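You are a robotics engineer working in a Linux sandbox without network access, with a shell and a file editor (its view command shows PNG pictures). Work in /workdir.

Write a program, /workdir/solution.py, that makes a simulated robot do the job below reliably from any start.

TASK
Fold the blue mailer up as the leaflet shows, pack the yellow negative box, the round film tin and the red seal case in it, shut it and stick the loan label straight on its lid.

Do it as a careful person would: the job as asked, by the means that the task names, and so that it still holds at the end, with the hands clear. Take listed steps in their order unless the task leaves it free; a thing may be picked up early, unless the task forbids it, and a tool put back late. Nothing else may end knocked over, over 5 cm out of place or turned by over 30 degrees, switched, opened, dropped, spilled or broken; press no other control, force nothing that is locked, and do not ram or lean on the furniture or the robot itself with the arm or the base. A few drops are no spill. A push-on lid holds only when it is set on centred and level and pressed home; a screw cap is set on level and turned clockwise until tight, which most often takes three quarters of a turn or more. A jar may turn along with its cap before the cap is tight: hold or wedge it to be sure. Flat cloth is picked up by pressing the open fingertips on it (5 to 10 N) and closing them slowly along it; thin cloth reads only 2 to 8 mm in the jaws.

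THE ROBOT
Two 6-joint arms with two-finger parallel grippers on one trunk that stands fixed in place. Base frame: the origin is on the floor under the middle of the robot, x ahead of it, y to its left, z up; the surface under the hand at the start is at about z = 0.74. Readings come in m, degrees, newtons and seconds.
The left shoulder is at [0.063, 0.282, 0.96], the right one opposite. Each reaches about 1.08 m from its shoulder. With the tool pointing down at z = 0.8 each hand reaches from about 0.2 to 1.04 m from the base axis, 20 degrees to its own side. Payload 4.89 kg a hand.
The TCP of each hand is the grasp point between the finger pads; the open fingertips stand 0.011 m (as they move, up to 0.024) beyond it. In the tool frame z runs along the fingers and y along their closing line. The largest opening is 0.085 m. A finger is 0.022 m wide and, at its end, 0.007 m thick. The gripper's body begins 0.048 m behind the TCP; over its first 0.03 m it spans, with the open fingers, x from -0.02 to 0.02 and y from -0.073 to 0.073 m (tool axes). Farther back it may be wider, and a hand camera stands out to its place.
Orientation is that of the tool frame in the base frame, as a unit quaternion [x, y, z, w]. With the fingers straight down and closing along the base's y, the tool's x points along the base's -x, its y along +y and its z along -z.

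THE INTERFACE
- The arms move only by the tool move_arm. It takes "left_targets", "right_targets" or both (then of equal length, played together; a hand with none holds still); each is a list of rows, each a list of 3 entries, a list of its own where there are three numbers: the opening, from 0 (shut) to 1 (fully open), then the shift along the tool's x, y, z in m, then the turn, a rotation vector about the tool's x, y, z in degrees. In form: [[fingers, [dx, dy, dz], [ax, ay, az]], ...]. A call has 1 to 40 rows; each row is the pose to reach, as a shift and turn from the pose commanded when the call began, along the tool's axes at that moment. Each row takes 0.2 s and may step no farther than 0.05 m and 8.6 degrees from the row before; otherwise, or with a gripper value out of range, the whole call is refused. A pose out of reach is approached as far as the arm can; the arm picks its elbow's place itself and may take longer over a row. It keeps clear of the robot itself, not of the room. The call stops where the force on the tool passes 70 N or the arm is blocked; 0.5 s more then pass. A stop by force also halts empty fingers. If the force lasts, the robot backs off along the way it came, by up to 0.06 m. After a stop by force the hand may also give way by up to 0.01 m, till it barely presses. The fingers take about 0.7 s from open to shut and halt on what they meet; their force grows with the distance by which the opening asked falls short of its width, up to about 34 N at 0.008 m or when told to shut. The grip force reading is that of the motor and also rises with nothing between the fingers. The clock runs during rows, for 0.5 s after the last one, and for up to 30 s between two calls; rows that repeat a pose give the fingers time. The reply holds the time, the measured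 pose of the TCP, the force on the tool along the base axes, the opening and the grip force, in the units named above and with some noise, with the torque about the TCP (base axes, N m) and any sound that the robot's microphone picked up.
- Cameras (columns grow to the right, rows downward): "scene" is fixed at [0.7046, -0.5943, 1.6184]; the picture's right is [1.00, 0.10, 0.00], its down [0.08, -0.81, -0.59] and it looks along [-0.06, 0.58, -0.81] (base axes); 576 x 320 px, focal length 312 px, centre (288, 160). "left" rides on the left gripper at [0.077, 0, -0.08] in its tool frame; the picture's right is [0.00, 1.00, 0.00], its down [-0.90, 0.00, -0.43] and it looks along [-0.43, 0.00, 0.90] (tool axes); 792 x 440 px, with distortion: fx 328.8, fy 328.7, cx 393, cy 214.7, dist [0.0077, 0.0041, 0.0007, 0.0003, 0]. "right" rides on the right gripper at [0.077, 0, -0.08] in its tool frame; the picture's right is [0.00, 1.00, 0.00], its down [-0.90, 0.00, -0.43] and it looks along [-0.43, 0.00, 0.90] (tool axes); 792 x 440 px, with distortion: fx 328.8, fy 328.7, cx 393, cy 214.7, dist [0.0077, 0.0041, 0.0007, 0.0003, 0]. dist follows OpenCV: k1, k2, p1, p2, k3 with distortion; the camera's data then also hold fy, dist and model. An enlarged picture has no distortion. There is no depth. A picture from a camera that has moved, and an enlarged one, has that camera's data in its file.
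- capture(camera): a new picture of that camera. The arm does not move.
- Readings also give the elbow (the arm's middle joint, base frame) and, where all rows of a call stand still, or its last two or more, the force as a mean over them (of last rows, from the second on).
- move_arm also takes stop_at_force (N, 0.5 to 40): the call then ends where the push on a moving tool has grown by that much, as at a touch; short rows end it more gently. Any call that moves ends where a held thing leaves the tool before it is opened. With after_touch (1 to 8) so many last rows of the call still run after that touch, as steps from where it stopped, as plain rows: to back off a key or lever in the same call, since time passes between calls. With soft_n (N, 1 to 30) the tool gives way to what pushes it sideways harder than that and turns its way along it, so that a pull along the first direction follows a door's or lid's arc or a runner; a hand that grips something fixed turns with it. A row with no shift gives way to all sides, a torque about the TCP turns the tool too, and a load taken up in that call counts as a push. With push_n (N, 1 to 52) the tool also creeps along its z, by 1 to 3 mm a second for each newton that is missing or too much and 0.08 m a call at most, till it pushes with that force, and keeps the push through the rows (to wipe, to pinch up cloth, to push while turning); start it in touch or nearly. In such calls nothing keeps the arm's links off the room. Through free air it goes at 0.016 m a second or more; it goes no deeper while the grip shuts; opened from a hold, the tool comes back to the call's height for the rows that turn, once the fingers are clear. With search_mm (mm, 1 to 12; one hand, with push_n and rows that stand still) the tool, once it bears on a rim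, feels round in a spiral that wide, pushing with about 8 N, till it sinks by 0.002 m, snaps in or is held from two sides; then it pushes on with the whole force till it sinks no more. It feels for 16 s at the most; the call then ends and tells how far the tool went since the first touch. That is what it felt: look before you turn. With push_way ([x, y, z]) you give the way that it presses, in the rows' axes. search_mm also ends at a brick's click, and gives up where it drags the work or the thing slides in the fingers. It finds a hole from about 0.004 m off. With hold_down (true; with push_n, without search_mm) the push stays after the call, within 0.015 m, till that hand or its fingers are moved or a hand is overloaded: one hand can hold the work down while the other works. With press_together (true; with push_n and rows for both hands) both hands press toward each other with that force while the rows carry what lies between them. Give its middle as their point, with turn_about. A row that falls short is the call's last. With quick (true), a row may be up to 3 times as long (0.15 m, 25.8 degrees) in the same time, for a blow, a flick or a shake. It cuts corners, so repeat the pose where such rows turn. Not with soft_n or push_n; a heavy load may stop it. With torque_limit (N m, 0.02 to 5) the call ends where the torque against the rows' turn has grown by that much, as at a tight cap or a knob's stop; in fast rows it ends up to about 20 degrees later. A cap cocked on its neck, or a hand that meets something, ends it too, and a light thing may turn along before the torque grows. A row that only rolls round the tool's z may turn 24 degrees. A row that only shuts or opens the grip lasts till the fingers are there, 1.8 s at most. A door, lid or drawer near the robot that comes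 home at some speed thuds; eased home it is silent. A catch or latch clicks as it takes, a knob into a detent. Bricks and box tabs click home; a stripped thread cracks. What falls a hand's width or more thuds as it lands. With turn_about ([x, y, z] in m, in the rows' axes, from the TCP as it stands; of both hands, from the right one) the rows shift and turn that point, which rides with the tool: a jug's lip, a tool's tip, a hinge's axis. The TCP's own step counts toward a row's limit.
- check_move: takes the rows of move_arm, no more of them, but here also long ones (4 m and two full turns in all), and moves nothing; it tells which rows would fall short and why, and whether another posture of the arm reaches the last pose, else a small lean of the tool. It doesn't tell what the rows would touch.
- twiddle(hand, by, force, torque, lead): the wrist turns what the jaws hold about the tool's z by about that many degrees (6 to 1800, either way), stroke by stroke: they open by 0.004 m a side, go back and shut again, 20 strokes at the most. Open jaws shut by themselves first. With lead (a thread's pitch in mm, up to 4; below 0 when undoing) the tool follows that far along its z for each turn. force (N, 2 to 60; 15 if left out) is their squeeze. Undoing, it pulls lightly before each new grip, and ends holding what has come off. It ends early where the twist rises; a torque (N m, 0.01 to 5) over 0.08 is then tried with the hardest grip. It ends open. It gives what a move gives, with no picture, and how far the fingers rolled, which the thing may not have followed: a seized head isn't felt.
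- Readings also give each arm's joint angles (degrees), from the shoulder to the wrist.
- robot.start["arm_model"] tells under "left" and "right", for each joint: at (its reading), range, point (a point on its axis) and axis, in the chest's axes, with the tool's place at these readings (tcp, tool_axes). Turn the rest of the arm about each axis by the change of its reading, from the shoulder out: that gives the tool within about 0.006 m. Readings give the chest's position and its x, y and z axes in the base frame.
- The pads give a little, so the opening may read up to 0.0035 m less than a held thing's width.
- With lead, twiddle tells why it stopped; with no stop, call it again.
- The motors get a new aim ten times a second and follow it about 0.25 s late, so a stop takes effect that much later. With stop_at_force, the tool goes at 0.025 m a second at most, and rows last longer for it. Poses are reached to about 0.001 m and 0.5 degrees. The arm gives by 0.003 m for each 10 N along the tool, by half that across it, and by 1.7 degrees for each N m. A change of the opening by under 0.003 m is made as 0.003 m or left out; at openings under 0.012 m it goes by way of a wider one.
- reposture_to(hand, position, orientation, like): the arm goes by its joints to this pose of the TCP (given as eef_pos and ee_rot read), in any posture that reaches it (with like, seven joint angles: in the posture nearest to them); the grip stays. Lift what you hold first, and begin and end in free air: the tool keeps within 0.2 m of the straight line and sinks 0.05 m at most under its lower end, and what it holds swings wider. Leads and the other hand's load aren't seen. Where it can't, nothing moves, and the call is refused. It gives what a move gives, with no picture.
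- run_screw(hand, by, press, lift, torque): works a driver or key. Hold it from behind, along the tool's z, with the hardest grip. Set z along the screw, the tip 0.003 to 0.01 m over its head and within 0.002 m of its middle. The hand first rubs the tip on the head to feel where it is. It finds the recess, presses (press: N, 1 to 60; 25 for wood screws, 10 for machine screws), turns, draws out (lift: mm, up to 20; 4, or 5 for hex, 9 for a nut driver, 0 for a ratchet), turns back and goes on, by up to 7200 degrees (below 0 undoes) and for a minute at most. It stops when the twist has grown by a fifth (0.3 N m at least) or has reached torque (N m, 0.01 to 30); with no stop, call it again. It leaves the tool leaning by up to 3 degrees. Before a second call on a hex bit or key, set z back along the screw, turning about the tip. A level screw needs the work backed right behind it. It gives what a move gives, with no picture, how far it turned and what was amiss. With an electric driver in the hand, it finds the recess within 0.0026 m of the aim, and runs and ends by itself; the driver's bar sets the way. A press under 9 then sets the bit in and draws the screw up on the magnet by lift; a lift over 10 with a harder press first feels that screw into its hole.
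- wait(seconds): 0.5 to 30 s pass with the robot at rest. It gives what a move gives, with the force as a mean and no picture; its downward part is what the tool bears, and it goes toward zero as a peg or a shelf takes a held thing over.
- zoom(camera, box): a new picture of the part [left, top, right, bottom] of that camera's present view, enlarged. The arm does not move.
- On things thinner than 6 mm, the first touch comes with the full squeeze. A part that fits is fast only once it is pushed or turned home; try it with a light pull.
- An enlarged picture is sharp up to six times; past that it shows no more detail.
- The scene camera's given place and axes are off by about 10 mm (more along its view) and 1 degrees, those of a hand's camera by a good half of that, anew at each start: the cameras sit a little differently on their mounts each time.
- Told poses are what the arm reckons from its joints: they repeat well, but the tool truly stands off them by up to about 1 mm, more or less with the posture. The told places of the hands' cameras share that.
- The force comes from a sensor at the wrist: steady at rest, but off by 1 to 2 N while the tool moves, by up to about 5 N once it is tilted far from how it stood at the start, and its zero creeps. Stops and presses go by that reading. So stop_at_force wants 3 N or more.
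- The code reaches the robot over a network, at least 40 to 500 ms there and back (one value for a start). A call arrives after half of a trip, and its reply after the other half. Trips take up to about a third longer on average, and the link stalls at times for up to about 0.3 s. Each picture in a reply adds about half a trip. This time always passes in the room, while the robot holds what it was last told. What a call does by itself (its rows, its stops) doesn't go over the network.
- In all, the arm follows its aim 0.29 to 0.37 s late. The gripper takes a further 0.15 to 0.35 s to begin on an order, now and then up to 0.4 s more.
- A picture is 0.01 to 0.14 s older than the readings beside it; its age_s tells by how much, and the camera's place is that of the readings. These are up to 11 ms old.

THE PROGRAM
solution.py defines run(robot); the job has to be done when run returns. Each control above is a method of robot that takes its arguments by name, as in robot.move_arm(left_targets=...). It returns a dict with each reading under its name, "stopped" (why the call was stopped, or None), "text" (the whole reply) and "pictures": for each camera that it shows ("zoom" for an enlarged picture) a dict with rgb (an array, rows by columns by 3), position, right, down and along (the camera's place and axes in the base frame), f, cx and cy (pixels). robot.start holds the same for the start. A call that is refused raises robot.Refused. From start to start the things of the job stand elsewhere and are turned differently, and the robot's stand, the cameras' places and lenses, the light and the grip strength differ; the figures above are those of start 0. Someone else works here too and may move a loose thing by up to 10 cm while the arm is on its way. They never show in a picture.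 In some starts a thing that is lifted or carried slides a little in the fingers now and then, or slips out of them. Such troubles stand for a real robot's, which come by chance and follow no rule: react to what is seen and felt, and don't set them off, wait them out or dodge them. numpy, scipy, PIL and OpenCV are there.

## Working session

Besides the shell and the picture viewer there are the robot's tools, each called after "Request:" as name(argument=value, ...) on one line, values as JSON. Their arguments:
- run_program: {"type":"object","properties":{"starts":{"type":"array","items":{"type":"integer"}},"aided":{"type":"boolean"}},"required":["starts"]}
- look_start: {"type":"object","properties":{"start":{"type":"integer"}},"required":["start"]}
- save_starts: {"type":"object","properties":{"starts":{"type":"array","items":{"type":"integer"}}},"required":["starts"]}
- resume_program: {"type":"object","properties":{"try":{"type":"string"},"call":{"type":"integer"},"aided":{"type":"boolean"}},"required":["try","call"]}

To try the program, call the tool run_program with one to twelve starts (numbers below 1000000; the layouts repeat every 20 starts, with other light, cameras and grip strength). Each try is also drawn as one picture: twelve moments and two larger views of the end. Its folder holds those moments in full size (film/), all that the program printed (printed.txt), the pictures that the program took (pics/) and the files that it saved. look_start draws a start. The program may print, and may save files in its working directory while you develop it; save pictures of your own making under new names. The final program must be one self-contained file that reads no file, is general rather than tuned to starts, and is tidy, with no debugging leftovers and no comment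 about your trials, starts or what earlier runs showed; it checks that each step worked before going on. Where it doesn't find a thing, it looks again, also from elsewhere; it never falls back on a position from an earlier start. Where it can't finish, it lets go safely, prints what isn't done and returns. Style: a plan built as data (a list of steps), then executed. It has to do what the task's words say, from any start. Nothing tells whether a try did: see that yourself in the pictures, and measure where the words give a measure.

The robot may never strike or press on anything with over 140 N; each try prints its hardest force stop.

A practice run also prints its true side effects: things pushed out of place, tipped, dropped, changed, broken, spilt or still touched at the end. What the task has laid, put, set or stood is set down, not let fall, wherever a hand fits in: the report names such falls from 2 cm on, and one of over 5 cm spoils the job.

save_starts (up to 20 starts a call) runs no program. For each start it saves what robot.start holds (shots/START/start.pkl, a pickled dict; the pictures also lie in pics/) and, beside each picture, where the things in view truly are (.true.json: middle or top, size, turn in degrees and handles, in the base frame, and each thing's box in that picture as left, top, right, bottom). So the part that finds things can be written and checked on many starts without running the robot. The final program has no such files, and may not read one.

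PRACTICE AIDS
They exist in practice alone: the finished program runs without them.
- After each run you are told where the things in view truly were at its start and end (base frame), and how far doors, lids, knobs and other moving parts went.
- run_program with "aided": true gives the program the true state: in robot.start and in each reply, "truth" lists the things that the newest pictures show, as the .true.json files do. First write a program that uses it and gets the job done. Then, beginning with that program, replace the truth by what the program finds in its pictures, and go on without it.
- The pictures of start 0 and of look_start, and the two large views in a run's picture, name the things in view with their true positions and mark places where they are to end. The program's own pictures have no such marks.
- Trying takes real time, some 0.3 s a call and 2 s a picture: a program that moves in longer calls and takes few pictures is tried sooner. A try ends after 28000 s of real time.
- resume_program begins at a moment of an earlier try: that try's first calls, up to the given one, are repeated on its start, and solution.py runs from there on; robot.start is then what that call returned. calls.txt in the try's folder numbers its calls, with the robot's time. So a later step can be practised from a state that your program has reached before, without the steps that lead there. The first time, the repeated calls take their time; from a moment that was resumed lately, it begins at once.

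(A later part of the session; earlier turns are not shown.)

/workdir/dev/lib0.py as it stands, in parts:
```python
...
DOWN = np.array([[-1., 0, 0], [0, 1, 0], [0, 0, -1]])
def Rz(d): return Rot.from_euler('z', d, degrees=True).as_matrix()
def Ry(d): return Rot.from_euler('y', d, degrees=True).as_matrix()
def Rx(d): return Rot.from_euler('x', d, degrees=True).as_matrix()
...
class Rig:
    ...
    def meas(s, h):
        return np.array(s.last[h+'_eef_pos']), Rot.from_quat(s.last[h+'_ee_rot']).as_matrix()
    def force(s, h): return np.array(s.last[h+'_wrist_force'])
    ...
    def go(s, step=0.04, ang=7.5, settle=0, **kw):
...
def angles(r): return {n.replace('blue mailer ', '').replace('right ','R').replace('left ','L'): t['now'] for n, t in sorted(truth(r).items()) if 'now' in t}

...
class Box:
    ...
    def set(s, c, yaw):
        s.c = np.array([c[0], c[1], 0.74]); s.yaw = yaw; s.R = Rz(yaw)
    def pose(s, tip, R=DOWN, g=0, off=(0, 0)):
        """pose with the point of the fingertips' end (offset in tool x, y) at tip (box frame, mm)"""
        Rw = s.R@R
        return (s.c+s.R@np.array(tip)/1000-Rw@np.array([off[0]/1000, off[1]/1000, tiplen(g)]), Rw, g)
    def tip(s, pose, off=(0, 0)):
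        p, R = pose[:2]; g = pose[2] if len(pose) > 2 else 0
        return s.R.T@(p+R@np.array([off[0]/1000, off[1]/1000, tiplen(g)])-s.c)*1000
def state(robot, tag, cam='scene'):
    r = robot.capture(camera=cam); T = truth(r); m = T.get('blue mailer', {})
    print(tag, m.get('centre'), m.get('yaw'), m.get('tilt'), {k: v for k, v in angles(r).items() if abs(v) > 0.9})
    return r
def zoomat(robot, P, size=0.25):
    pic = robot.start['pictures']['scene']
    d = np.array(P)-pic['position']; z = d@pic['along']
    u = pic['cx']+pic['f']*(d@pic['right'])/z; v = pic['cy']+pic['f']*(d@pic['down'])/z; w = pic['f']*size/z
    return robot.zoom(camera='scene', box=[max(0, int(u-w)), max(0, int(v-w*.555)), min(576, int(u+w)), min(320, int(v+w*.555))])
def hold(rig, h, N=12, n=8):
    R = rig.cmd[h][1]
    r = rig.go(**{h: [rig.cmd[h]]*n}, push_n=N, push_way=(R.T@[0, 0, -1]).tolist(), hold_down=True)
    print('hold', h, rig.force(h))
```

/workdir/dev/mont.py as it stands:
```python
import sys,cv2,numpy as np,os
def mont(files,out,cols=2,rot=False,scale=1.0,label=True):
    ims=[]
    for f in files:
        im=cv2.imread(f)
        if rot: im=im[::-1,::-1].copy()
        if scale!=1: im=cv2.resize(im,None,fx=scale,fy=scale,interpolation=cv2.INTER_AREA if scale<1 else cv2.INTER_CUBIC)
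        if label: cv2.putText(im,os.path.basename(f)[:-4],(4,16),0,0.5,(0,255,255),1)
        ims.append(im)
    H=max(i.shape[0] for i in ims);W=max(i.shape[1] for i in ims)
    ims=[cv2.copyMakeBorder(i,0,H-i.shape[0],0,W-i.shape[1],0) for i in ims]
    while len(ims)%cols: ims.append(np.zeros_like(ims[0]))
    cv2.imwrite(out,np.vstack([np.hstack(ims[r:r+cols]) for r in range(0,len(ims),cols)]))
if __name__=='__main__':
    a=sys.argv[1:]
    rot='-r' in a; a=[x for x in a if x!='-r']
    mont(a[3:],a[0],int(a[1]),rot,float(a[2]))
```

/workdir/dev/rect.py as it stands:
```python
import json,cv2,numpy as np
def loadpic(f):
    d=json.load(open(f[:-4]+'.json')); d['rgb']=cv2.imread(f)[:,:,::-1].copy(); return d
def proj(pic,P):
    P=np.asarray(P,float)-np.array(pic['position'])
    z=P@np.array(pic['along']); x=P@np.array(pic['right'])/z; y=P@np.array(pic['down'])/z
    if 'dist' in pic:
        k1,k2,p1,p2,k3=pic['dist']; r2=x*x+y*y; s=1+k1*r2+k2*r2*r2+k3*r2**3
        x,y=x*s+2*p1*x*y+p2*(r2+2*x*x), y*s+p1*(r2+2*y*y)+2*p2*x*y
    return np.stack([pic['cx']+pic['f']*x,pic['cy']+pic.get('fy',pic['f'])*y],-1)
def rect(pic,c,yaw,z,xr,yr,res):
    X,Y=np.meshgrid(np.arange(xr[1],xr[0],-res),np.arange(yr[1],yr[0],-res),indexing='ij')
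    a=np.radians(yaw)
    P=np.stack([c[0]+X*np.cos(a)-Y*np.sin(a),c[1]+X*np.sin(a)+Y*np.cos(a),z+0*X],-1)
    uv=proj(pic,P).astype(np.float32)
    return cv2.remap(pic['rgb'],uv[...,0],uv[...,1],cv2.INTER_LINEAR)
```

```bash
cd /workdir; cat dev/lib0.py - > solution.py <<'E'
def fw(robot): return angles(robot.capture(camera='scene')).get('front wall')
def run(robot):
    rig = Rig(robot); B = Box(robot.start)
    RL = Rx(-35)@DOWN; Y = 30
    rig.go(left=B.pose([35,Y,60], RL), right=B.pose([-142,Y,60]))
    rig.go(left=B.pose([35,Y,12], RL), right=B.pose([-142,Y,8]), settle=2)
    r = rig.go(left=B.pose([35,Y,-5], RL), stop_at_force=4, step=0.002)
    hold(rig, 'left', 30)
    Rr = 62.8
    for pre in (3.0, 4.5):
        rig.go(right=B.pose([-142,Y,8]))
        r = rig.go(right=B.pose([-142,Y,-5]), stop_at_force=4, step=0.002); t = B.tip(rig.meas('right'))
        z0 = t[2]+0.0
        r = rig.go(right=B.pose([-125,Y,z0+0.3]), stop_at_force=4, step=0.001); t = B.tip(rig.meas('right')); print('R edge', t, rig.force('right'), rig.force('left'))
        x0 = t[0]
        for a in (0, 1, 2, 3, 4, 6, 9, 12, 16, 20):
            c, s_ = math.cos(math.radians(a)), math.sin(math.radians(a))
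            rig.go(right=B.pose([x0+Rr-(Rr-pre)*c, Y, z0+(Rr-pre)*s_]), step=0.001, settle=2)
            w = fw(robot)
            print(a, B.tip(rig.meas('right')), rig.force('right'), rig.force('left'), w)
            if a > 5 and w < 2: break
        zoomat(robot, B.c)
        if w > 10: break
        rig.go(right=B.pose([-142,Y,30]))
    else: return
    rig.go(right=B.pose([-142,Y,22])); print('rest', fw(robot))
    rig.go(right=B.pose([-142,Y,2]))
    rig.go(right=[B.pose([-115,Y,2], off=(-11,0)), B.pose([-95,Y,3], off=(-11,0)), B.pose([-90,Y,20], off=(-11,0))], step=0.005);  print('under', fw(robot))
    h = 42
    for X in (-90, -75, -63, -50, -40, -30, -22):
        rig.go(right=B.pose([X, Y, h], off=(-11, 0)), step=0.006, settle=2); f = rig.force('right'); a = fw(robot)
        rig.go(right=B.pose([-125, Y, h], off=(-11, 0)), step=0.01); print(X, f, a, fw(robot))
    zoomat(robot, B.c)
    robot.wait(seconds=20); print(fw(robot))
    robot.wait(seconds=30); print(fw(robot))
E
```

```text
(no output)
```

Request:
run_program(starts=[6], aided=true)

```text
start 6: the program ran to its end; ended at 49 s after 46 calls; force stops 0; side effects: loan box is still touched; picture: runs/008_start6/film.png
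truly, at the start (base frame, m): blue mailer middle [0.654, -0.052, 0.741], turned -94.0 degrees; yellow negative box middle [0.72, 0.295, 0.753], turned -90.0 degrees; blue mailer inside top [0.658, -0.052, 0.743], turned -94.0 degrees; round film tin middle [0.639, 0.295, 0.753], turned -90.0 degrees; red seal case middle [0.558, 0.295, 0.753], turned -90.0 degrees; loan label middle [0.679, -0.428, 0.815], turned -93.0 degrees; blue mailer right outer wall middle [0.645, -0.191, 0.741], turned to 0.0 degrees (shut 90.0, open 0.0); blue mailer right wall top middle [0.642, -0.226, 0.741], turned to 0.0 degrees (shut 90.0, open 0.0); blue mailer right back ear middle [0.737, -0.19, 0.741], turned to 0.0 degrees (shut 90.0, open 0.0); blue mailer right inner wall middle [0.64, -0.26, 0.741], turned to 0.0 degrees (shut 90.0, open 0.0); blue mailer right front ear middle [0.554, -0.178, 0.741], turned to -0.0 degrees (shut 90.0, open 0.0); pine loan tray middle [0.64, 0.295, 0.745], turned -90.0 degrees; blue mailer back wall middle [0.747, -0.058, 0.741], turned to 0.0 degrees (shut 90.0, open 0.0); blue mailer front wall middle [0.561, -0.046, 0.741], turned to 0.0 degrees (shut 90.0, open 0.0); blue mailer right lid wing middle [0.831, -0.184, 0.741], turned to 0.0 degrees (shut 90.0, open 0.0); blue mailer lid middle [0.838, -0.064, 0.741], turned to 0.0 degrees (shut 90.0, open 0.0)
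truly, at the end (base frame, m): blue mailer middle [0.656, -0.052, 0.741], turned -94.0 degrees; yellow negative box middle [0.72, 0.295, 0.753], turned -90.0 degrees; blue mailer inside top [0.66, -0.052, 0.743], turned -94.0 degrees; round film tin middle [0.639, 0.295, 0.753], turned -90.0 degrees; red seal case middle [0.558, 0.295, 0.753], turned -90.0 degrees; loan label middle [0.679, -0.428, 0.815], turned -93.0 degrees; blue mailer back wall middle [0.749, -0.058, 0.742], turned to 0.0 degrees (shut 90.0, open 0.0); blue mailer front wall middle [0.564, -0.046, 0.742], turned to 0.0 degrees (shut 90.0, open 0.0); blue mailer left outer wall middle [0.665, 0.088, 0.742], turned to 0.1 degrees (shut 90.0, open 0.0); blue mailer left back ear middle [0.756, 0.075, 0.742], turned to 0.0 degrees (shut 90.0, open 0.0); blue mailer left front ear middle [0.573, 0.086, 0.742], turned to 0.0 degrees (shut 90.0, open 0.0); blue mailer left wall top middle [0.667, 0.123, 0.742], turned to 0.0 degrees (shut 90.0, open 0.0); blue mailer lid middle [0.84, -0.063, 0.742], turned to -0.0 degrees (shut 90.0, open 0.0); blue mailer left lid wing middle [0.849, 0.057, 0.742], turned to 0.0 degrees (shut 90.0, open 0.0); blue mailer left inner wall middle [0.67, 0.157, 0.742], turned to -0.0 degrees (shut 90.0, open 0.0); blue mailer right front ear middle [0.556, -0.178, 0.742], turned to -0.0 degrees (shut 90.0, open 0.0)
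truly, parts that move: blue mailer right outer wall turns from 90 (shut) to 0 (open) degrees: 0 at the start, 0 to 0 on the way, 0 at the end; blue mailer right wall top turns from 90 (shut) to 0 (open) degrees: 0 at the start, 0 to 0 on the way, 0 at the end; blue mailer right back ear turns from 90 (shut) to 0 (open) degrees: 0 at the start, 0 to 0 on the way, 0 at the end; blue mailer right inner wall turns from 90 (shut) to 0 (open) degrees: 0 at the start, 0 to 0 on the way, 0 at the end; blue mailer right front ear turns from 90 (shut) to 0 (open) degrees: -0 at the start, -0 to -0 on the way, -0 at the end; blue mailer back wall turns from 90 (shut) to 0 (open) degrees: 0 at the start, 0 to 0 on the way, 0 at the end; blue mailer front wall turns from 90 (shut) to 0 (open) degrees: 0 at the start, 0 to 12.1 on the way, 0 at the end; blue mailer right lid wing turns from 90 (shut) to 0 (open) degrees: 0 at the start, 0 to 0 on the way, 0 at the end
hold left [-7.7  1.5 30.4]
R edge [-141.9   30.3    0.3] [ 1.2 -0.4  1.9] [-7.3  1.4 30.3]
0 [-138.7   29.9    0.3] [-1.3 -0.4  2. ] [-7.3  1.4 30.3] -0.0
1 [-138.7   30.3    0.4] [-0.6  0.4  0.3] [-7.3  1.2 30.6] -0.0
2 [-138.    29.6    1.3] [-0.7  0.2  0.1] [-7.1  1.2 30.2] -0.0
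3 [-138.    30.3    2.4] [-0.8  0.2 -0.1] [-6.6  1.2 30. ] -0.0
4 [-138.    29.7    3.2] [-0.7  0.2  0. ] [-6.9  1.  30.2] -0.0
6 [-137.6   30.1    5.5] [-0.1 -0.2 -0.4] [-6.7  1.1 30.2] -0.0
R edge [-135.8   30.     0.1] [-1.9 -0.1  1.3] [-6.5  1.  30.2]
0 [-134.9   29.9    0.3] [-9.2 -0.3  1.6] [-3.9  1.2 29.3] 0.0
1 [-134.9   29.9    0.3] [-9.  -0.1  1.5] [-4.2  0.6 29.2] 0.0
2 [-134.5   29.5    0.8] [-8.3 -0.9 -0.1] [-2.6  1.2 29. ] 0.6
3 [-134.4   29.6    1.9] [-7.9 -0.8 -0.2] [-2.3  1.1 29.1] 1.6
4 [-134.2   29.4    3.4] [-7.   1.9 -1.3] [-2.3  0.9 28.9] 2.9
6 [-134.1   29.4    4.4] [-8.  -0.5 -1.2] [-2.   1.2 29. ] 3.9
9 [-133.8   29.6    7.3] [-8.4 -0.8 -1.6] [-1.9  0.9 29.1] 6.5
12 [-133.3   29.6   10.2] [-8.6 -0.7 -2.1] [-1.7  1.  29.2] 9.0
16 [-132.7   29.7   13.6] [-9.9  0.6 -2.4] [-1.6  0.8 29. ] 12.1
20 [-127.9   30.    19.6] [-0.5 -0.1 -0.3] [-1.4  0.8 28.8] 0.0
```

```bash
cd /workdir; python3 - <<'E'
import sys; sys.path.insert(0,'dev')
from rect import *
import json
rows=[]
for i in range(20):
    T={}
    for c in ['scene','right','left']:
        for t in json.load(open(f'shots/{i}/pics/000_{c}.true.json'))['things']: T[t['name']]=t
    p=loadpic(f'shots/{i}/pics/000_scene.png')
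    im=rect(p,(0,0),0,0.74,(0.2,1.3),(-0.7,0.8),0.0045)
    for x in np.arange(0.3,1.3,0.1):
        r=int((1.3-x)/0.0045); cv2.line(im,(0,r),(333,r),(255,255,0),1) if abs(x-0.5)<0.01 or abs(x-1)<0.01 else cv2.line(im,(0,r),(10,r),(255,255,0),1)
    cv2.line(im,(int(0.8/0.0045),0),(int(0.8/0.0045),10),(255,255,0),1)
    cv2.putText(im,str(i),(15,20),0,0.6,(0,255,0),2)
    rows.append(im[:,:,::-1])
cv2.imwrite('view/a.png',np.vstack([np.hstack(rows[r*5:r*5+5]) for r in range(4)]))
E
```

```text
(no output)
```

View /workdir/view/a.png

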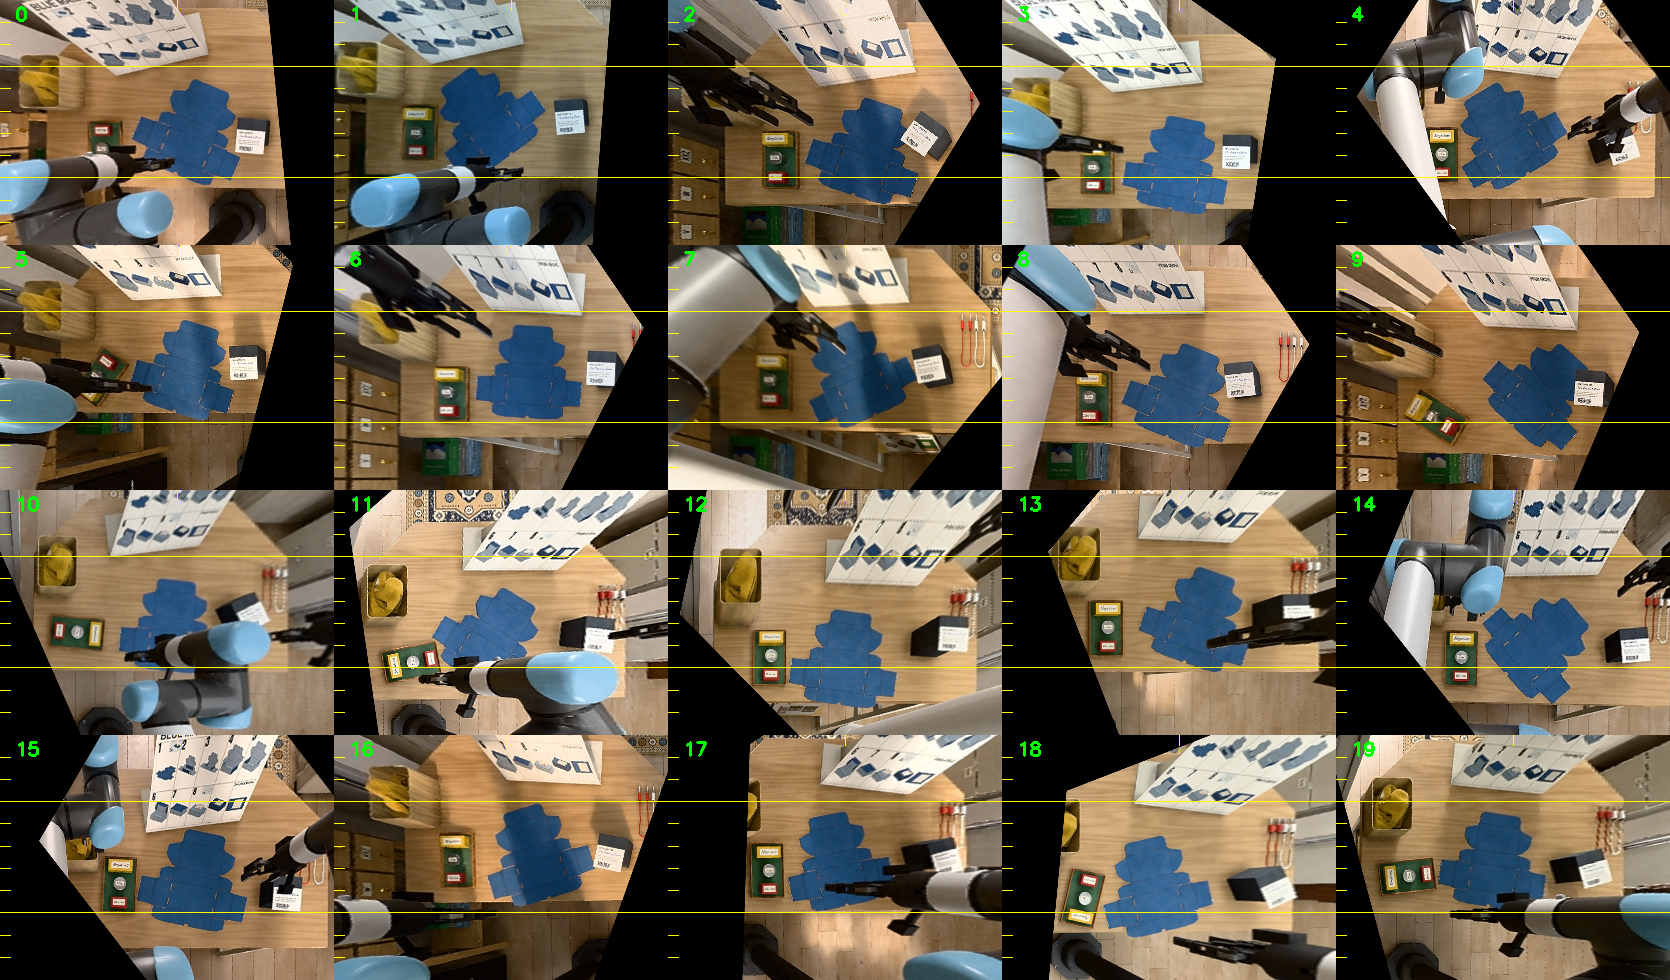

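```bash
cd /workdir; cat dev/lib0.py - > solution.py <<'E'
def fw(robot): return angles(robot.capture(camera='scene')).get('front wall')
def run(robot):
    rig = Rig(robot); B = Box(robot.start)
    # drag with the open left hand
    rig.go(left=B.pose([0,0,60], DOWN, 1), right=([0.5,-0.3,1.0], DOWN, 0))
    rig.go(left=B.pose([0,0,10], DOWN, 1), settle=1)
    r = rig.go(left=B.pose([0,0,-5], DOWN, 1), stop_at_force=4, step=0.002); t = B.tip(rig.meas('left')+(1,)); print(t)
    rig.go(left=B.pose([0,0,t[2]-3], DOWN, 1), settle=2); print(rig.force('left'))
    B.set([0.615, 0.06], 0)
    rig.go(left=B.pose([0,0,t[2]-3], DOWN, 1), step=0.004, ang=1); print(rig.force('left'))
    rig.go(left=B.pose([0,0,40], DOWN, 1))
    r = state(robot, 'dragged', 'left'); B = Box(r)
    RL = Rx(-35)@DOWN; Y = -25
    RR = Ry(-40)@Rz(-90)@DOWN
    rig.go(left=B.pose([40,Y,60], RL), right=B.pose([-150,Y,60], RR))
    rig.go(left=B.pose([40,Y,12], RL), right=B.pose([-150,Y,-22], RR), settle=2)
    r = rig.go(left=B.pose([40,Y,-5], RL), stop_at_force=4, step=0.002)
    hold(rig, 'left', 20)
    rig.go(right=B.pose([-116,Y,-22], RR), step=0.005, settle=2); f0 = rig.force('right')
    zoomat(robot, B.c)
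    for a in (0, 6, 12, 18, 24, 30, 36, 42, 50, 60):
        c, s_ = math.cos(math.radians(a)), math.sin(math.radians(a))
        rig.go(right=B.pose([-61.5-62.8*c+8, Y, 62.8*s_-15], RR), step=0.003, settle=2)
        w = fw(robot) or 0; F = -B.R.T@(rig.force('right')-f0)
        print(a, w, F, 'M %.3f' % (0.0628*(F[0]*math.sin(math.radians(w))+F[2]*math.cos(math.radians(w)))))
    zoomat(robot, B.c)
    rig.go(right=B.pose([-150,Y,35], RR)); print('rest', fw(robot))
    for X, h in ((-75,42), (-63,42), (-50,42), (-40,42), (-30,42), (-22,42), (-15,30), (-10, 18)):
        rig.go(right=[B.pose([-140, Y, 8], RR), B.pose([-95, Y, 8], RR), B.pose([-80, Y, 42], RR), B.pose([X, Y, 42], RR), B.pose([X, Y, h], RR)], step=0.008, settle=2); f = rig.force('right')-f0; a = fw(robot)
        rig.go(right=[B.pose([X, Y, 42], RR), B.pose([-140, Y, 42], RR)], step=0.01); print(X, f, a, fw(robot))
    zoomat(robot, B.c)
    robot.wait(seconds=20); print(fw(robot))
    robot.wait(seconds=30); print(fw(robot))
E
```

```text
(no output)
```

Request:
run_program(starts=[19], aided=true)

```text
start 19: the program ran to its end; ended at 174 s after 73 calls; force stops 0; side effects: loan box is still touched; picture: runs/009_start19/film.png
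truly, at the start (base frame, m): blue mailer middle [0.661, 0.099, 0.741], turned -98.0 degrees; yellow negative box middle [0.659, 0.569, 0.753], turned 7.0 degrees; blue mailer inside top [0.665, 0.099, 0.743], turned -98.0 degrees; round film tin middle [0.669, 0.489, 0.753], turned 7.0 degrees; red seal case middle [0.679, 0.408, 0.753], turned 7.0 degrees; loan label middle [0.674, -0.244, 0.815], turned -74.0 degrees; blue mailer right front ear middle [0.552, -0.019, 0.741], turned to -0.0 degrees (shut 90.0, open 0.0); blue mailer right outer wall middle [0.641, -0.039, 0.741], turned to 0.0 degrees (shut 90.0, open 0.0); blue mailer right wall top middle [0.637, -0.074, 0.741], turned to 0.0 degrees (shut 90.0, open 0.0); blue mailer right inner wall middle [0.632, -0.108, 0.741], turned to 0.0 degrees (shut 90.0, open 0.0); pine loan tray middle [0.669, 0.49, 0.745], turned 7.0 degrees; blue mailer front wall middle [0.569, 0.112, 0.741], turned to 0.0 degrees (shut 90.0, open 0.0); blue mailer right back ear middle [0.733, -0.045, 0.741], turned to 0.0 degrees (shut 90.0, open 0.0); blue mailer left front ear middle [0.588, 0.243, 0.741], turned to -0.0 degrees (shut 90.0, open 0.0); label feeder middle [0.71, -0.233, 0.777], turned -74.0 degrees; blue mailer left inner wall middle [0.69, 0.306, 0.741], turned to 0.0 degrees (shut 90.0, open 0.0)
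truly, at the end (base frame, m): blue mailer middle [0.625, 0.07, 0.741], turned -91.0 degrees; yellow negative box middle [0.659, 0.569, 0.753], turned 7.0 degrees; blue mailer inside top [0.629, 0.07, 0.743], turned -91.0 degrees; round film tin middle [0.669, 0.489, 0.753], turned 7.0 degrees; red seal case middle [0.679, 0.408, 0.753], turned 7.0 degrees; loan label middle [0.674, -0.244, 0.815], turned -74.0 degrees; blue mailer back wall middle [0.718, 0.068, 0.741], turned to 0.0 degrees (shut 90.0, open 0.0); blue mailer front wall middle [0.561, 0.071, 0.773], turned to 84.5 degrees (shut 90.0, open 0.0); blue mailer right back ear middle [0.714, -0.064, 0.742], turned to 0.0 degrees (shut 90.0, open 0.0); blue mailer right outer wall middle [0.622, -0.07, 0.742], turned to 0.0 degrees (shut 90.0, open 0.0); blue mailer right front ear middle [0.547, -0.059, 0.77], turned to -23.7 degrees (shut 90.0, open 0.0); blue mailer lid middle [0.81, 0.066, 0.741], turned to -0.0 degrees (shut 90.0, open 0.0); blue mailer left back ear middle [0.72, 0.2, 0.742], turned to 0.0 degrees (shut 90.0, open 0.0); blue mailer left outer wall middle [0.628, 0.21, 0.742], turned to 0.0 degrees (shut 90.0, open 0.0); blue mailer right wall top middle [0.621, -0.105, 0.742], turned to -0.0 degrees (shut 90.0, open 0.0); blue mailer left front ear middle [0.553, 0.201, 0.77], turned to -23.7 degrees (shut 90.0, open 0.0)
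truly, parts that move: blue mailer right front ear turns from 90 (shut) to 0 (open) degrees: -0 at the start, -43.5 to -0 on the way, -23.7 at the end; blue mailer right outer wall turns from 90 (shut) to 0 (open) degrees: 0 at the start, 0 to 0.4 on the way, 0 at the end; blue mailer right wall top turns from 90 (shut) to 0 (open) degrees: 0 at the start, 0 to 0 on the way, -0 at the end; blue mailer right inner wall turns from 90 (shut) to 0 (open) degrees: 0 at the start, 0 to 0 on the way, 0 at the end; blue mailer front wall turns from 90 (shut) to 0 (open) degrees: 0 at the start, 0 to 151.5 on the way, 84.5 at the end; blue mailer right back ear turns from 90 (shut) to 0 (open) degrees: 0 at the start, 0 to 0 on the way, 0 at the end; blue mailer left front ear turns from 90 (shut) to 0 (open) degrees: -0 at the start, -43.5 to -0 on the way, -23.7 at the end; blue mailer left inner wall turns from 90 (shut) to 0 (open) degrees: 0 at the start, 0 to 0 on the way, 0 at the end
[-0.3 -0.5  2.8]
[-3.3 -1.8  6.6]
[1.1 1.6 5.8]
dragged [0.621, 0.069, 0.741] -92.0 0 {}
hold left [-4.6  0.6 19.5]
0 0 [-4.8 -1.7 12.5] M 0.785
6 3.1 [-2.2 -0.7 15.8] M 0.983
12 8.2 [-3.3 -0.6 14.8] M 0.891
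18 10.1 [ 1.6 -2.1 19. ] M 1.192
24 27.4 [-19.1   0.1   2.8] M -0.396
30 33.9 [-21.1  -1.    2.8] M -0.592
36 39.8 [-21.9  -2.2   3.4] M -0.718
42 45.8 [-23.3  -2.5   2.9] M -0.923
50 54.2 [-23.2  -2.4   3.7] M -1.047
60 64.3 [-23.5  -0.9   3.8] M -1.225
rest 30.9
-75 [23.7  2.4 -4.6] 71.6 36.1
-63 [23.9  1.7 -2.3] 88.6 44.9
-50 [22.   1.5 -2.1] 102.8 53.0
-40 [22.5  1.  -1.5] 114.0 60.2
-30 [24.2  1.9  0.1] 124.2 67.1
-22 [24.4  1.5  0.2] 130.4 72.4
-15 [25.7  0.2  9. ] 141.4 78.6
-10 [27.6  0.3 19.1] 151.5 84.5
84.5
84.5
```

```bash
cd /workdir; cat dev/lib0.py - > solution.py <<'E'
def ang(robot, cam='scene'): return {k: v for k, v in angles(robot.capture(camera=cam)).items() if abs(v) > 0.9}
def run(robot):
    rig = Rig(robot); B = Box(robot.start)
    RL = Rx(-35)@DOWN; Y = 30
    RR = Ry(-6)@Rz(-90)@DOWN
    def dohold(X, Y, N):
        rig.go(left=B.pose([X,Y,40], RL)); rig.go(left=B.pose([X,Y,10], RL), settle=1)
        rig.go(left=B.pose([X,Y,-5], RL), stop_at_force=4, step=0.002)
        hold(rig, 'left', N)
    rig.go(left=B.pose([45,Y,60], RL), right=B.pose([-40,-60,60]))
    dohold(45, Y, 30)
    # friction of the tip on the table and on the board
    for P in ([-160,-60], [-100,-20]):
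        rig.go(right=B.pose(P+[30])); rig.go(right=B.pose(P+[8]), settle=2); f0 = rig.force('right')
        rig.go(right=B.pose(P+[-5]), stop_at_force=4, step=0.002); t = B.tip(rig.meas('right'))
        rig.go(right=B.pose(t-[0,0,2]), settle=2)
        for d in (3, 6, 10):
            rig.go(right=B.pose(t+[d,0,-2]), step=0.001); print('slide', B.R.T@(rig.force('right')-f0), B.tip(rig.meas('right'))-t)
        rig.go(right=B.pose(P+[30]))
    # pad on the edge
    def lift(x0, z0, Rr, hx, pre, angs, P):
        for a in angs:
            c, s_ = math.cos(math.radians(a)), math.sin(math.radians(a))
            rig.go(right=P(x0+Rr-(Rr-pre)*c, z0+(Rr-pre)*s_), step=0.0015, settle=2)
            F = -B.R.T@(rig.force('right')-f0); print(a, F, end=' | ')
            if np.linalg.norm(F) < 1.5 and a > 4: break
        print(ang(robot))
    sg = 1 if (RR@[0,1,0])[0] < 0 else -1
    off = (0, sg*42.6)
    P = lambda x, z: B.pose([x, Y, z], RR, 1, off)
    rig.go(right=P(-131, 40)); rig.go(right=P(-131, 8), settle=3); f0 = rig.force('right')
    rig.go(right=P(-131, -5), stop_at_force=4, step=0.002); z0 = B.tip(rig.meas('right')+(1,), off)[2]+0.3
    rig.go(right=P(-131, z0), settle=1)
    rig.go(right=P(-115, z0), stop_at_force=4, step=0.001); t = B.tip(rig.meas('right')+(1,), off); print('edge', t)
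    zoomat(robot, B.c)
    lift(t[0], z0, 62.8, 0, 4.5, (0,3,6,9,12,15,18,21,24,27,30,35), P)
    zoomat(robot, B.c)
    rig.go(right=P(-140, 60)); print('rest', ang(robot))
    # right side wall, closed fingers
    rig.go(right=B.pose([-20,-252,100], Rz(90)@DOWN))
    dohold(0, -40, 25)
    P = lambda y, z: B.pose([0, y, z], Rz(90)@DOWN, 0, (-11, 0))
    rig.go(right=P(-247, 40)); rig.go(right=P(-247, 8), settle=3); f0 = rig.force('right')
    rig.go(right=P(-247, -5), stop_at_force=4, step=0.002); z0 = B.tip(rig.meas('right'), (-11, 0))[2]+0.3
    rig.go(right=P(-247, z0), settle=1)
    rig.go(right=P(-230, z0), stop_at_force=4, step=0.001); t = B.tip(rig.meas('right'), (-11, 0)); print('edge', t)
    lift(t[1], z0, 132, 0, 3, (0,3,6,9,12,15,18,21,24,27,30,35), P)
    zoomat(robot, B.c)
    rig.go(right=P(-250, 100)); print('rest', ang(robot))
    # portraits of the right gripper
    rig.go(left=B.pose([0,100,200], RL))
    rig.go(left=([0.62,0.12,1.0], Rz(-90)@Ry(-64.5)@DOWN, 1), right=([0.62,-0.2,0.90], DOWN, 0))
    robot.capture(camera='left')
    for g in (0, 0.5, 1):
        rig.go(right=([0.62,-0.2,0.90], Rz(90)@DOWN, g), settle=5); robot.capture(camera='left')
E
```

```text
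(no output)
```

Request:
run_program(starts=[6], aided=true)

```text
start 6: the program ran to its end; ended at 102 s after 67 calls; force stops 0; side effects: none; picture: runs/010_start6/film.png
truly, at the start (base frame, m): blue mailer middle [0.654, -0.052, 0.741], turned -94.0 degrees; yellow negative box middle [0.72, 0.295, 0.753], turned -90.0 degrees; blue mailer inside top [0.658, -0.052, 0.743], turned -94.0 degrees; round film tin middle [0.639, 0.295, 0.753], turned -90.0 degrees; red seal case middle [0.558, 0.295, 0.753], turned -90.0 degrees; loan label middle [0.679, -0.428, 0.815], turned -93.0 degrees; blue mailer right outer wall middle [0.645, -0.191, 0.741], turned to 0.0 degrees (shut 90.0, open 0.0); blue mailer right wall top middle [0.642, -0.226, 0.741], turned to 0.0 degrees (shut 90.0, open 0.0); blue mailer right back ear middle [0.737, -0.19, 0.741], turned to 0.0 degrees (shut 90.0, open 0.0); blue mailer right inner wall middle [0.64, -0.26, 0.741], turned to 0.0 degrees (shut 90.0, open 0.0); blue mailer right front ear middle [0.554, -0.178, 0.741], turned to -0.0 degrees (shut 90.0, open 0.0); pine loan tray middle [0.64, 0.295, 0.745], turned -90.0 degrees; blue mailer back wall middle [0.747, -0.058, 0.741], turned to 0.0 degrees (shut 90.0, open 0.0); blue mailer front wall middle [0.561, -0.046, 0.741], turned to 0.0 degrees (shut 90.0, open 0.0); blue mailer right lid wing middle [0.831, -0.184, 0.741], turned to 0.0 degrees (shut 90.0, open 0.0); blue mailer lid middle [0.838, -0.064, 0.741], turned to 0.0 degrees (shut 90.0, open 0.0)
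truly, at the end (base frame, m): blue mailer middle [0.642, -0.066, 0.742], turned -93.0 degrees; yellow negative box middle [0.72, 0.295, 0.753], turned -90.0 degrees; blue mailer inside top [0.646, -0.067, 0.743], turned -93.0 degrees; round film tin middle [0.639, 0.295, 0.753], turned -90.0 degrees; red seal case middle [0.558, 0.295, 0.753], turned -90.0 degrees; loan label middle [0.679, -0.428, 0.815], turned -93.0 degrees; blue mailer right outer wall middle [0.634, -0.206, 0.742], turned to 0.0 degrees (shut 90.0, open 0.0); blue mailer right wall top middle [0.632, -0.241, 0.742], turned to -0.0 degrees (shut 90.0, open 0.0); blue mailer right inner wall middle [0.63, -0.275, 0.742], turned to 0.0 degrees (shut 90.0, open 0.0); blue mailer right front ear middle [0.543, -0.193, 0.742], turned to -0.0 degrees (shut 90.0, open 0.0); blue mailer right back ear middle [0.726, -0.204, 0.742], turned to 0.0 degrees (shut 90.0, open 0.0); blue mailer front wall middle [0.549, -0.061, 0.742], turned to 1.8 degrees (shut 90.0, open 0.0); blue mailer back wall middle [0.735, -0.072, 0.742], turned to 0.0 degrees (shut 90.0, open 0.0); blue mailer left wall top middle [0.651, 0.108, 0.742], turned to 0.0 degrees (shut 90.0, open 0.0); blue mailer left inner wall middle [0.653, 0.143, 0.742], turned to 0.0 degrees (shut 90.0, open 0.0); blue mailer left outer wall middle [0.649, 0.073, 0.742], turned to 0.0 degrees (shut 90.0, open 0.0)
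truly, parts that move: blue mailer right outer wall turns from 90 (shut) to 0 (open) degrees: 0 at the start, 0 to 0 on the way, 0 at the end; blue mailer right wall top turns from 90 (shut) to 0 (open) degrees: 0 at the start, 0 to 0 on the way, -0 at the end; blue mailer right back ear turns from 90 (shut) to 0 (open) degrees: 0 at the start, 0 to 0 on the way, 0 at the end; blue mailer right inner wall turns from 90 (shut) to 0 (open) degrees: 0 at the start, 0 to 0 on the way, 0 at the end; blue mailer right front ear turns from 90 (shut) to 0 (open) degrees: -0 at the start, -0 to -0 on the way, -0 at the end; blue mailer back wall turns from 90 (shut) to 0 (open) degrees: 0 at the start, 0 to 0 on the way, 0 at the end; blue mailer front wall turns from 90 (shut) to 0 (open) degrees: 0 at the start, 0 to 17.3 on the way, 1.8 at the end; blue mailer right lid wing turns from 90 (shut) to 0 (open) degrees: 0 at the start, 0 to 0 on the way, 0 at the end
hold left [-7.8  1.3 30.3]
slide [-3.1 -0.4  4.2] [ 2.   0.4 -0.1]
slide [-3.3 -0.2  4.1] [ 4.5  0.3 -0.2]
slide [-3.3  0.5  4.6] [ 8.9  0.4 -0. ]
slide [-3.5  0.6  6.2] [2.4 0.3 0.1]
slide [-3.7  0.4  6.2] [ 4.7  0.5 -0.1]
slide [-4.6  0.3  6.7] [9.1 0.3 0.1]
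edge [-124.1   30.     0.7]
0 [ 8.2 -0.1 -0.2] | 3 [ 7.2 -0.7  1.1] | 6 [ 6.7 -0.9  1.7] | 9 [9.7 0.4 1.6] | 12 [7.4 0.7 2.1] | 15 [8.3 1.5 2.5] | 18 [9.  0.5 2.9] | 21 [9.3 0.3 2.8] | 24 [ 0.6 -0.1  0.9] | {'front wall': 1.7}
rest {'front wall': 1.7}
hold left [-4.4  0.7 25.7]
edge [  -0.6 -229.5    3.3]
0 [-0.3  0.1  0.3] | 3 [-0.   0.1  1.4] | 6 [-0.4  0.2  1.2] | {'front wall': 1.8}
rest {'front wall': 1.8}
```

```bash
cd /workdir; P=runs/010_start6/pics; ls $P/*.png | tail -9; python3 dev/mont.py view/a.png 2 1 -r $(ls $P/*_left.png | tail -4)
```

```text
runs/010_start6/pics/048_zoom.png
runs/010_start6/pics/050_scene.png
runs/010_start6/pics/069_scene.png
runs/010_start6/pics/070_zoom.png
runs/010_start6/pics/072_scene.png
runs/010_start6/pics/076_left.png
runs/010_start6/pics/078_left.png
runs/010_start6/pics/081_left.png
runs/010_start6/pics/083_left.png
```

View /workdir/view/a.png

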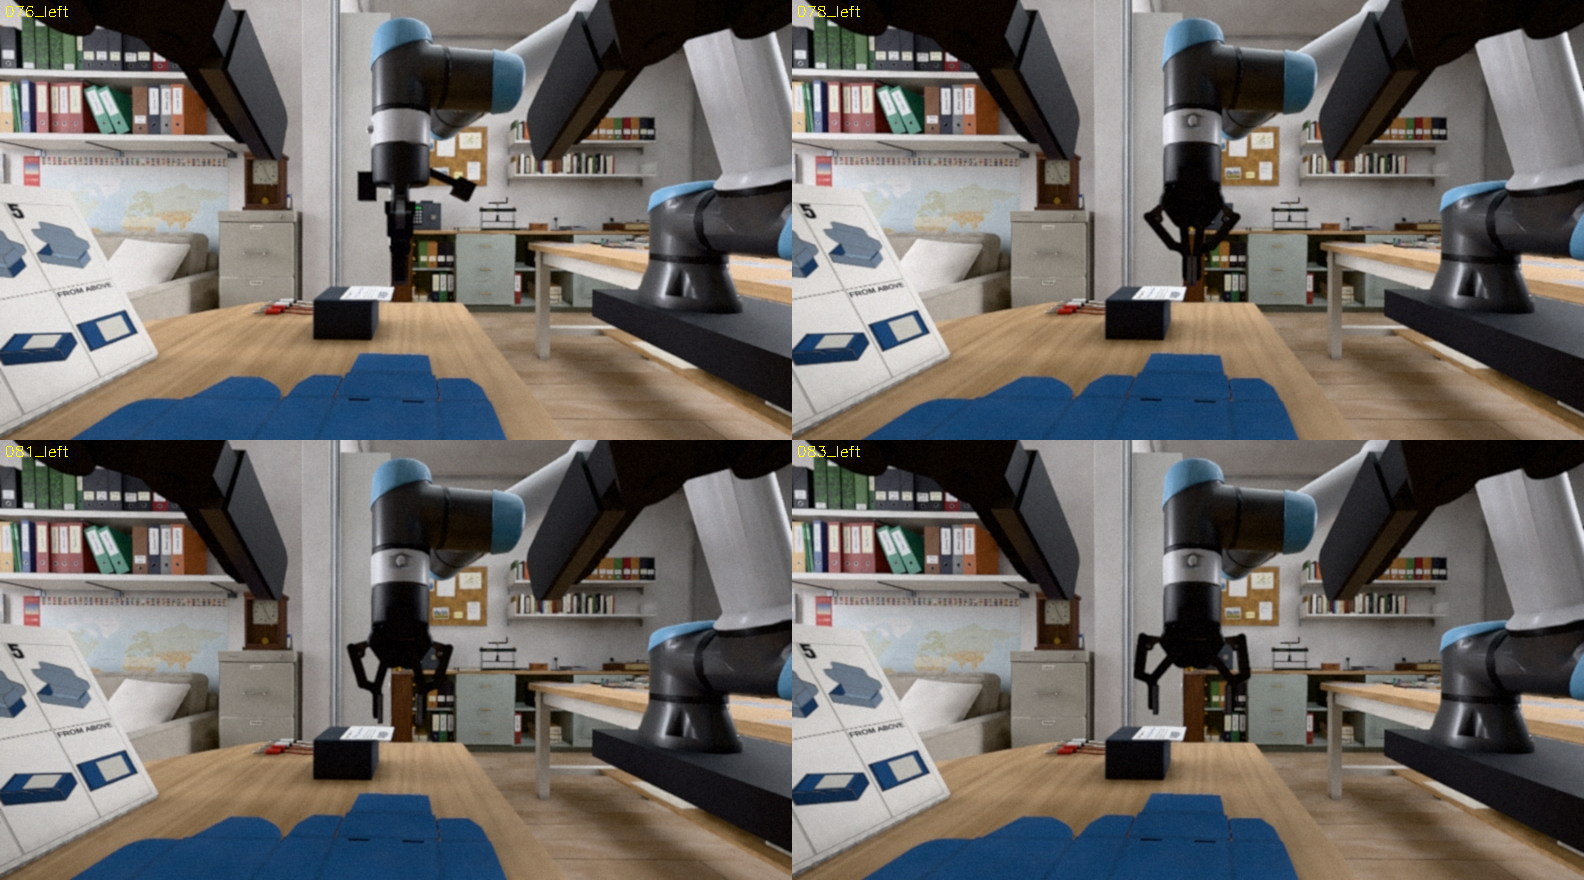

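```bash
cd /workdir; python3 - <<'E'
import sys; sys.path.insert(0,'dev')
from rect import *
out=[]
for f in ['076','078','081','083']:
    p=loadpic(f'runs/010_start6/pics/{f}_left.png')
    res=0.0005
    Z,X=np.meshgrid(np.arange(0.33,-0.04,-res),np.arange(0.10,-0.12,-res),indexing='ij')
    P=np.stack([0.62+X,-0.2+0*X,0.90+Z],-1)
    uv=proj(p,P).astype(np.float32)
    im=cv2.remap(p['rgb'],uv[...,0],uv[...,1],cv2.INTER_CUBIC)
    im=(255*(im/255.)**0.55).astype(np.uint8)
    for z in range(-20,330,20):
        r=int((0.33-z/1000)/res); im[r,::4]=(255,255,0); cv2.putText(im,str(z),(0,r-2),0,0.4,(255,0,0))
    for x in range(-100,100,20):
        r=int((0.10-x/1000)/res); im[::4,r]=(255,255,0); cv2.putText(im,str(x),(r-10,735),0,0.4,(255,0,0))
    out.append(im[:,:,::-1])
cv2.imwrite('view/a.png',np.hstack(out))
E
```

```text
(no output)
```

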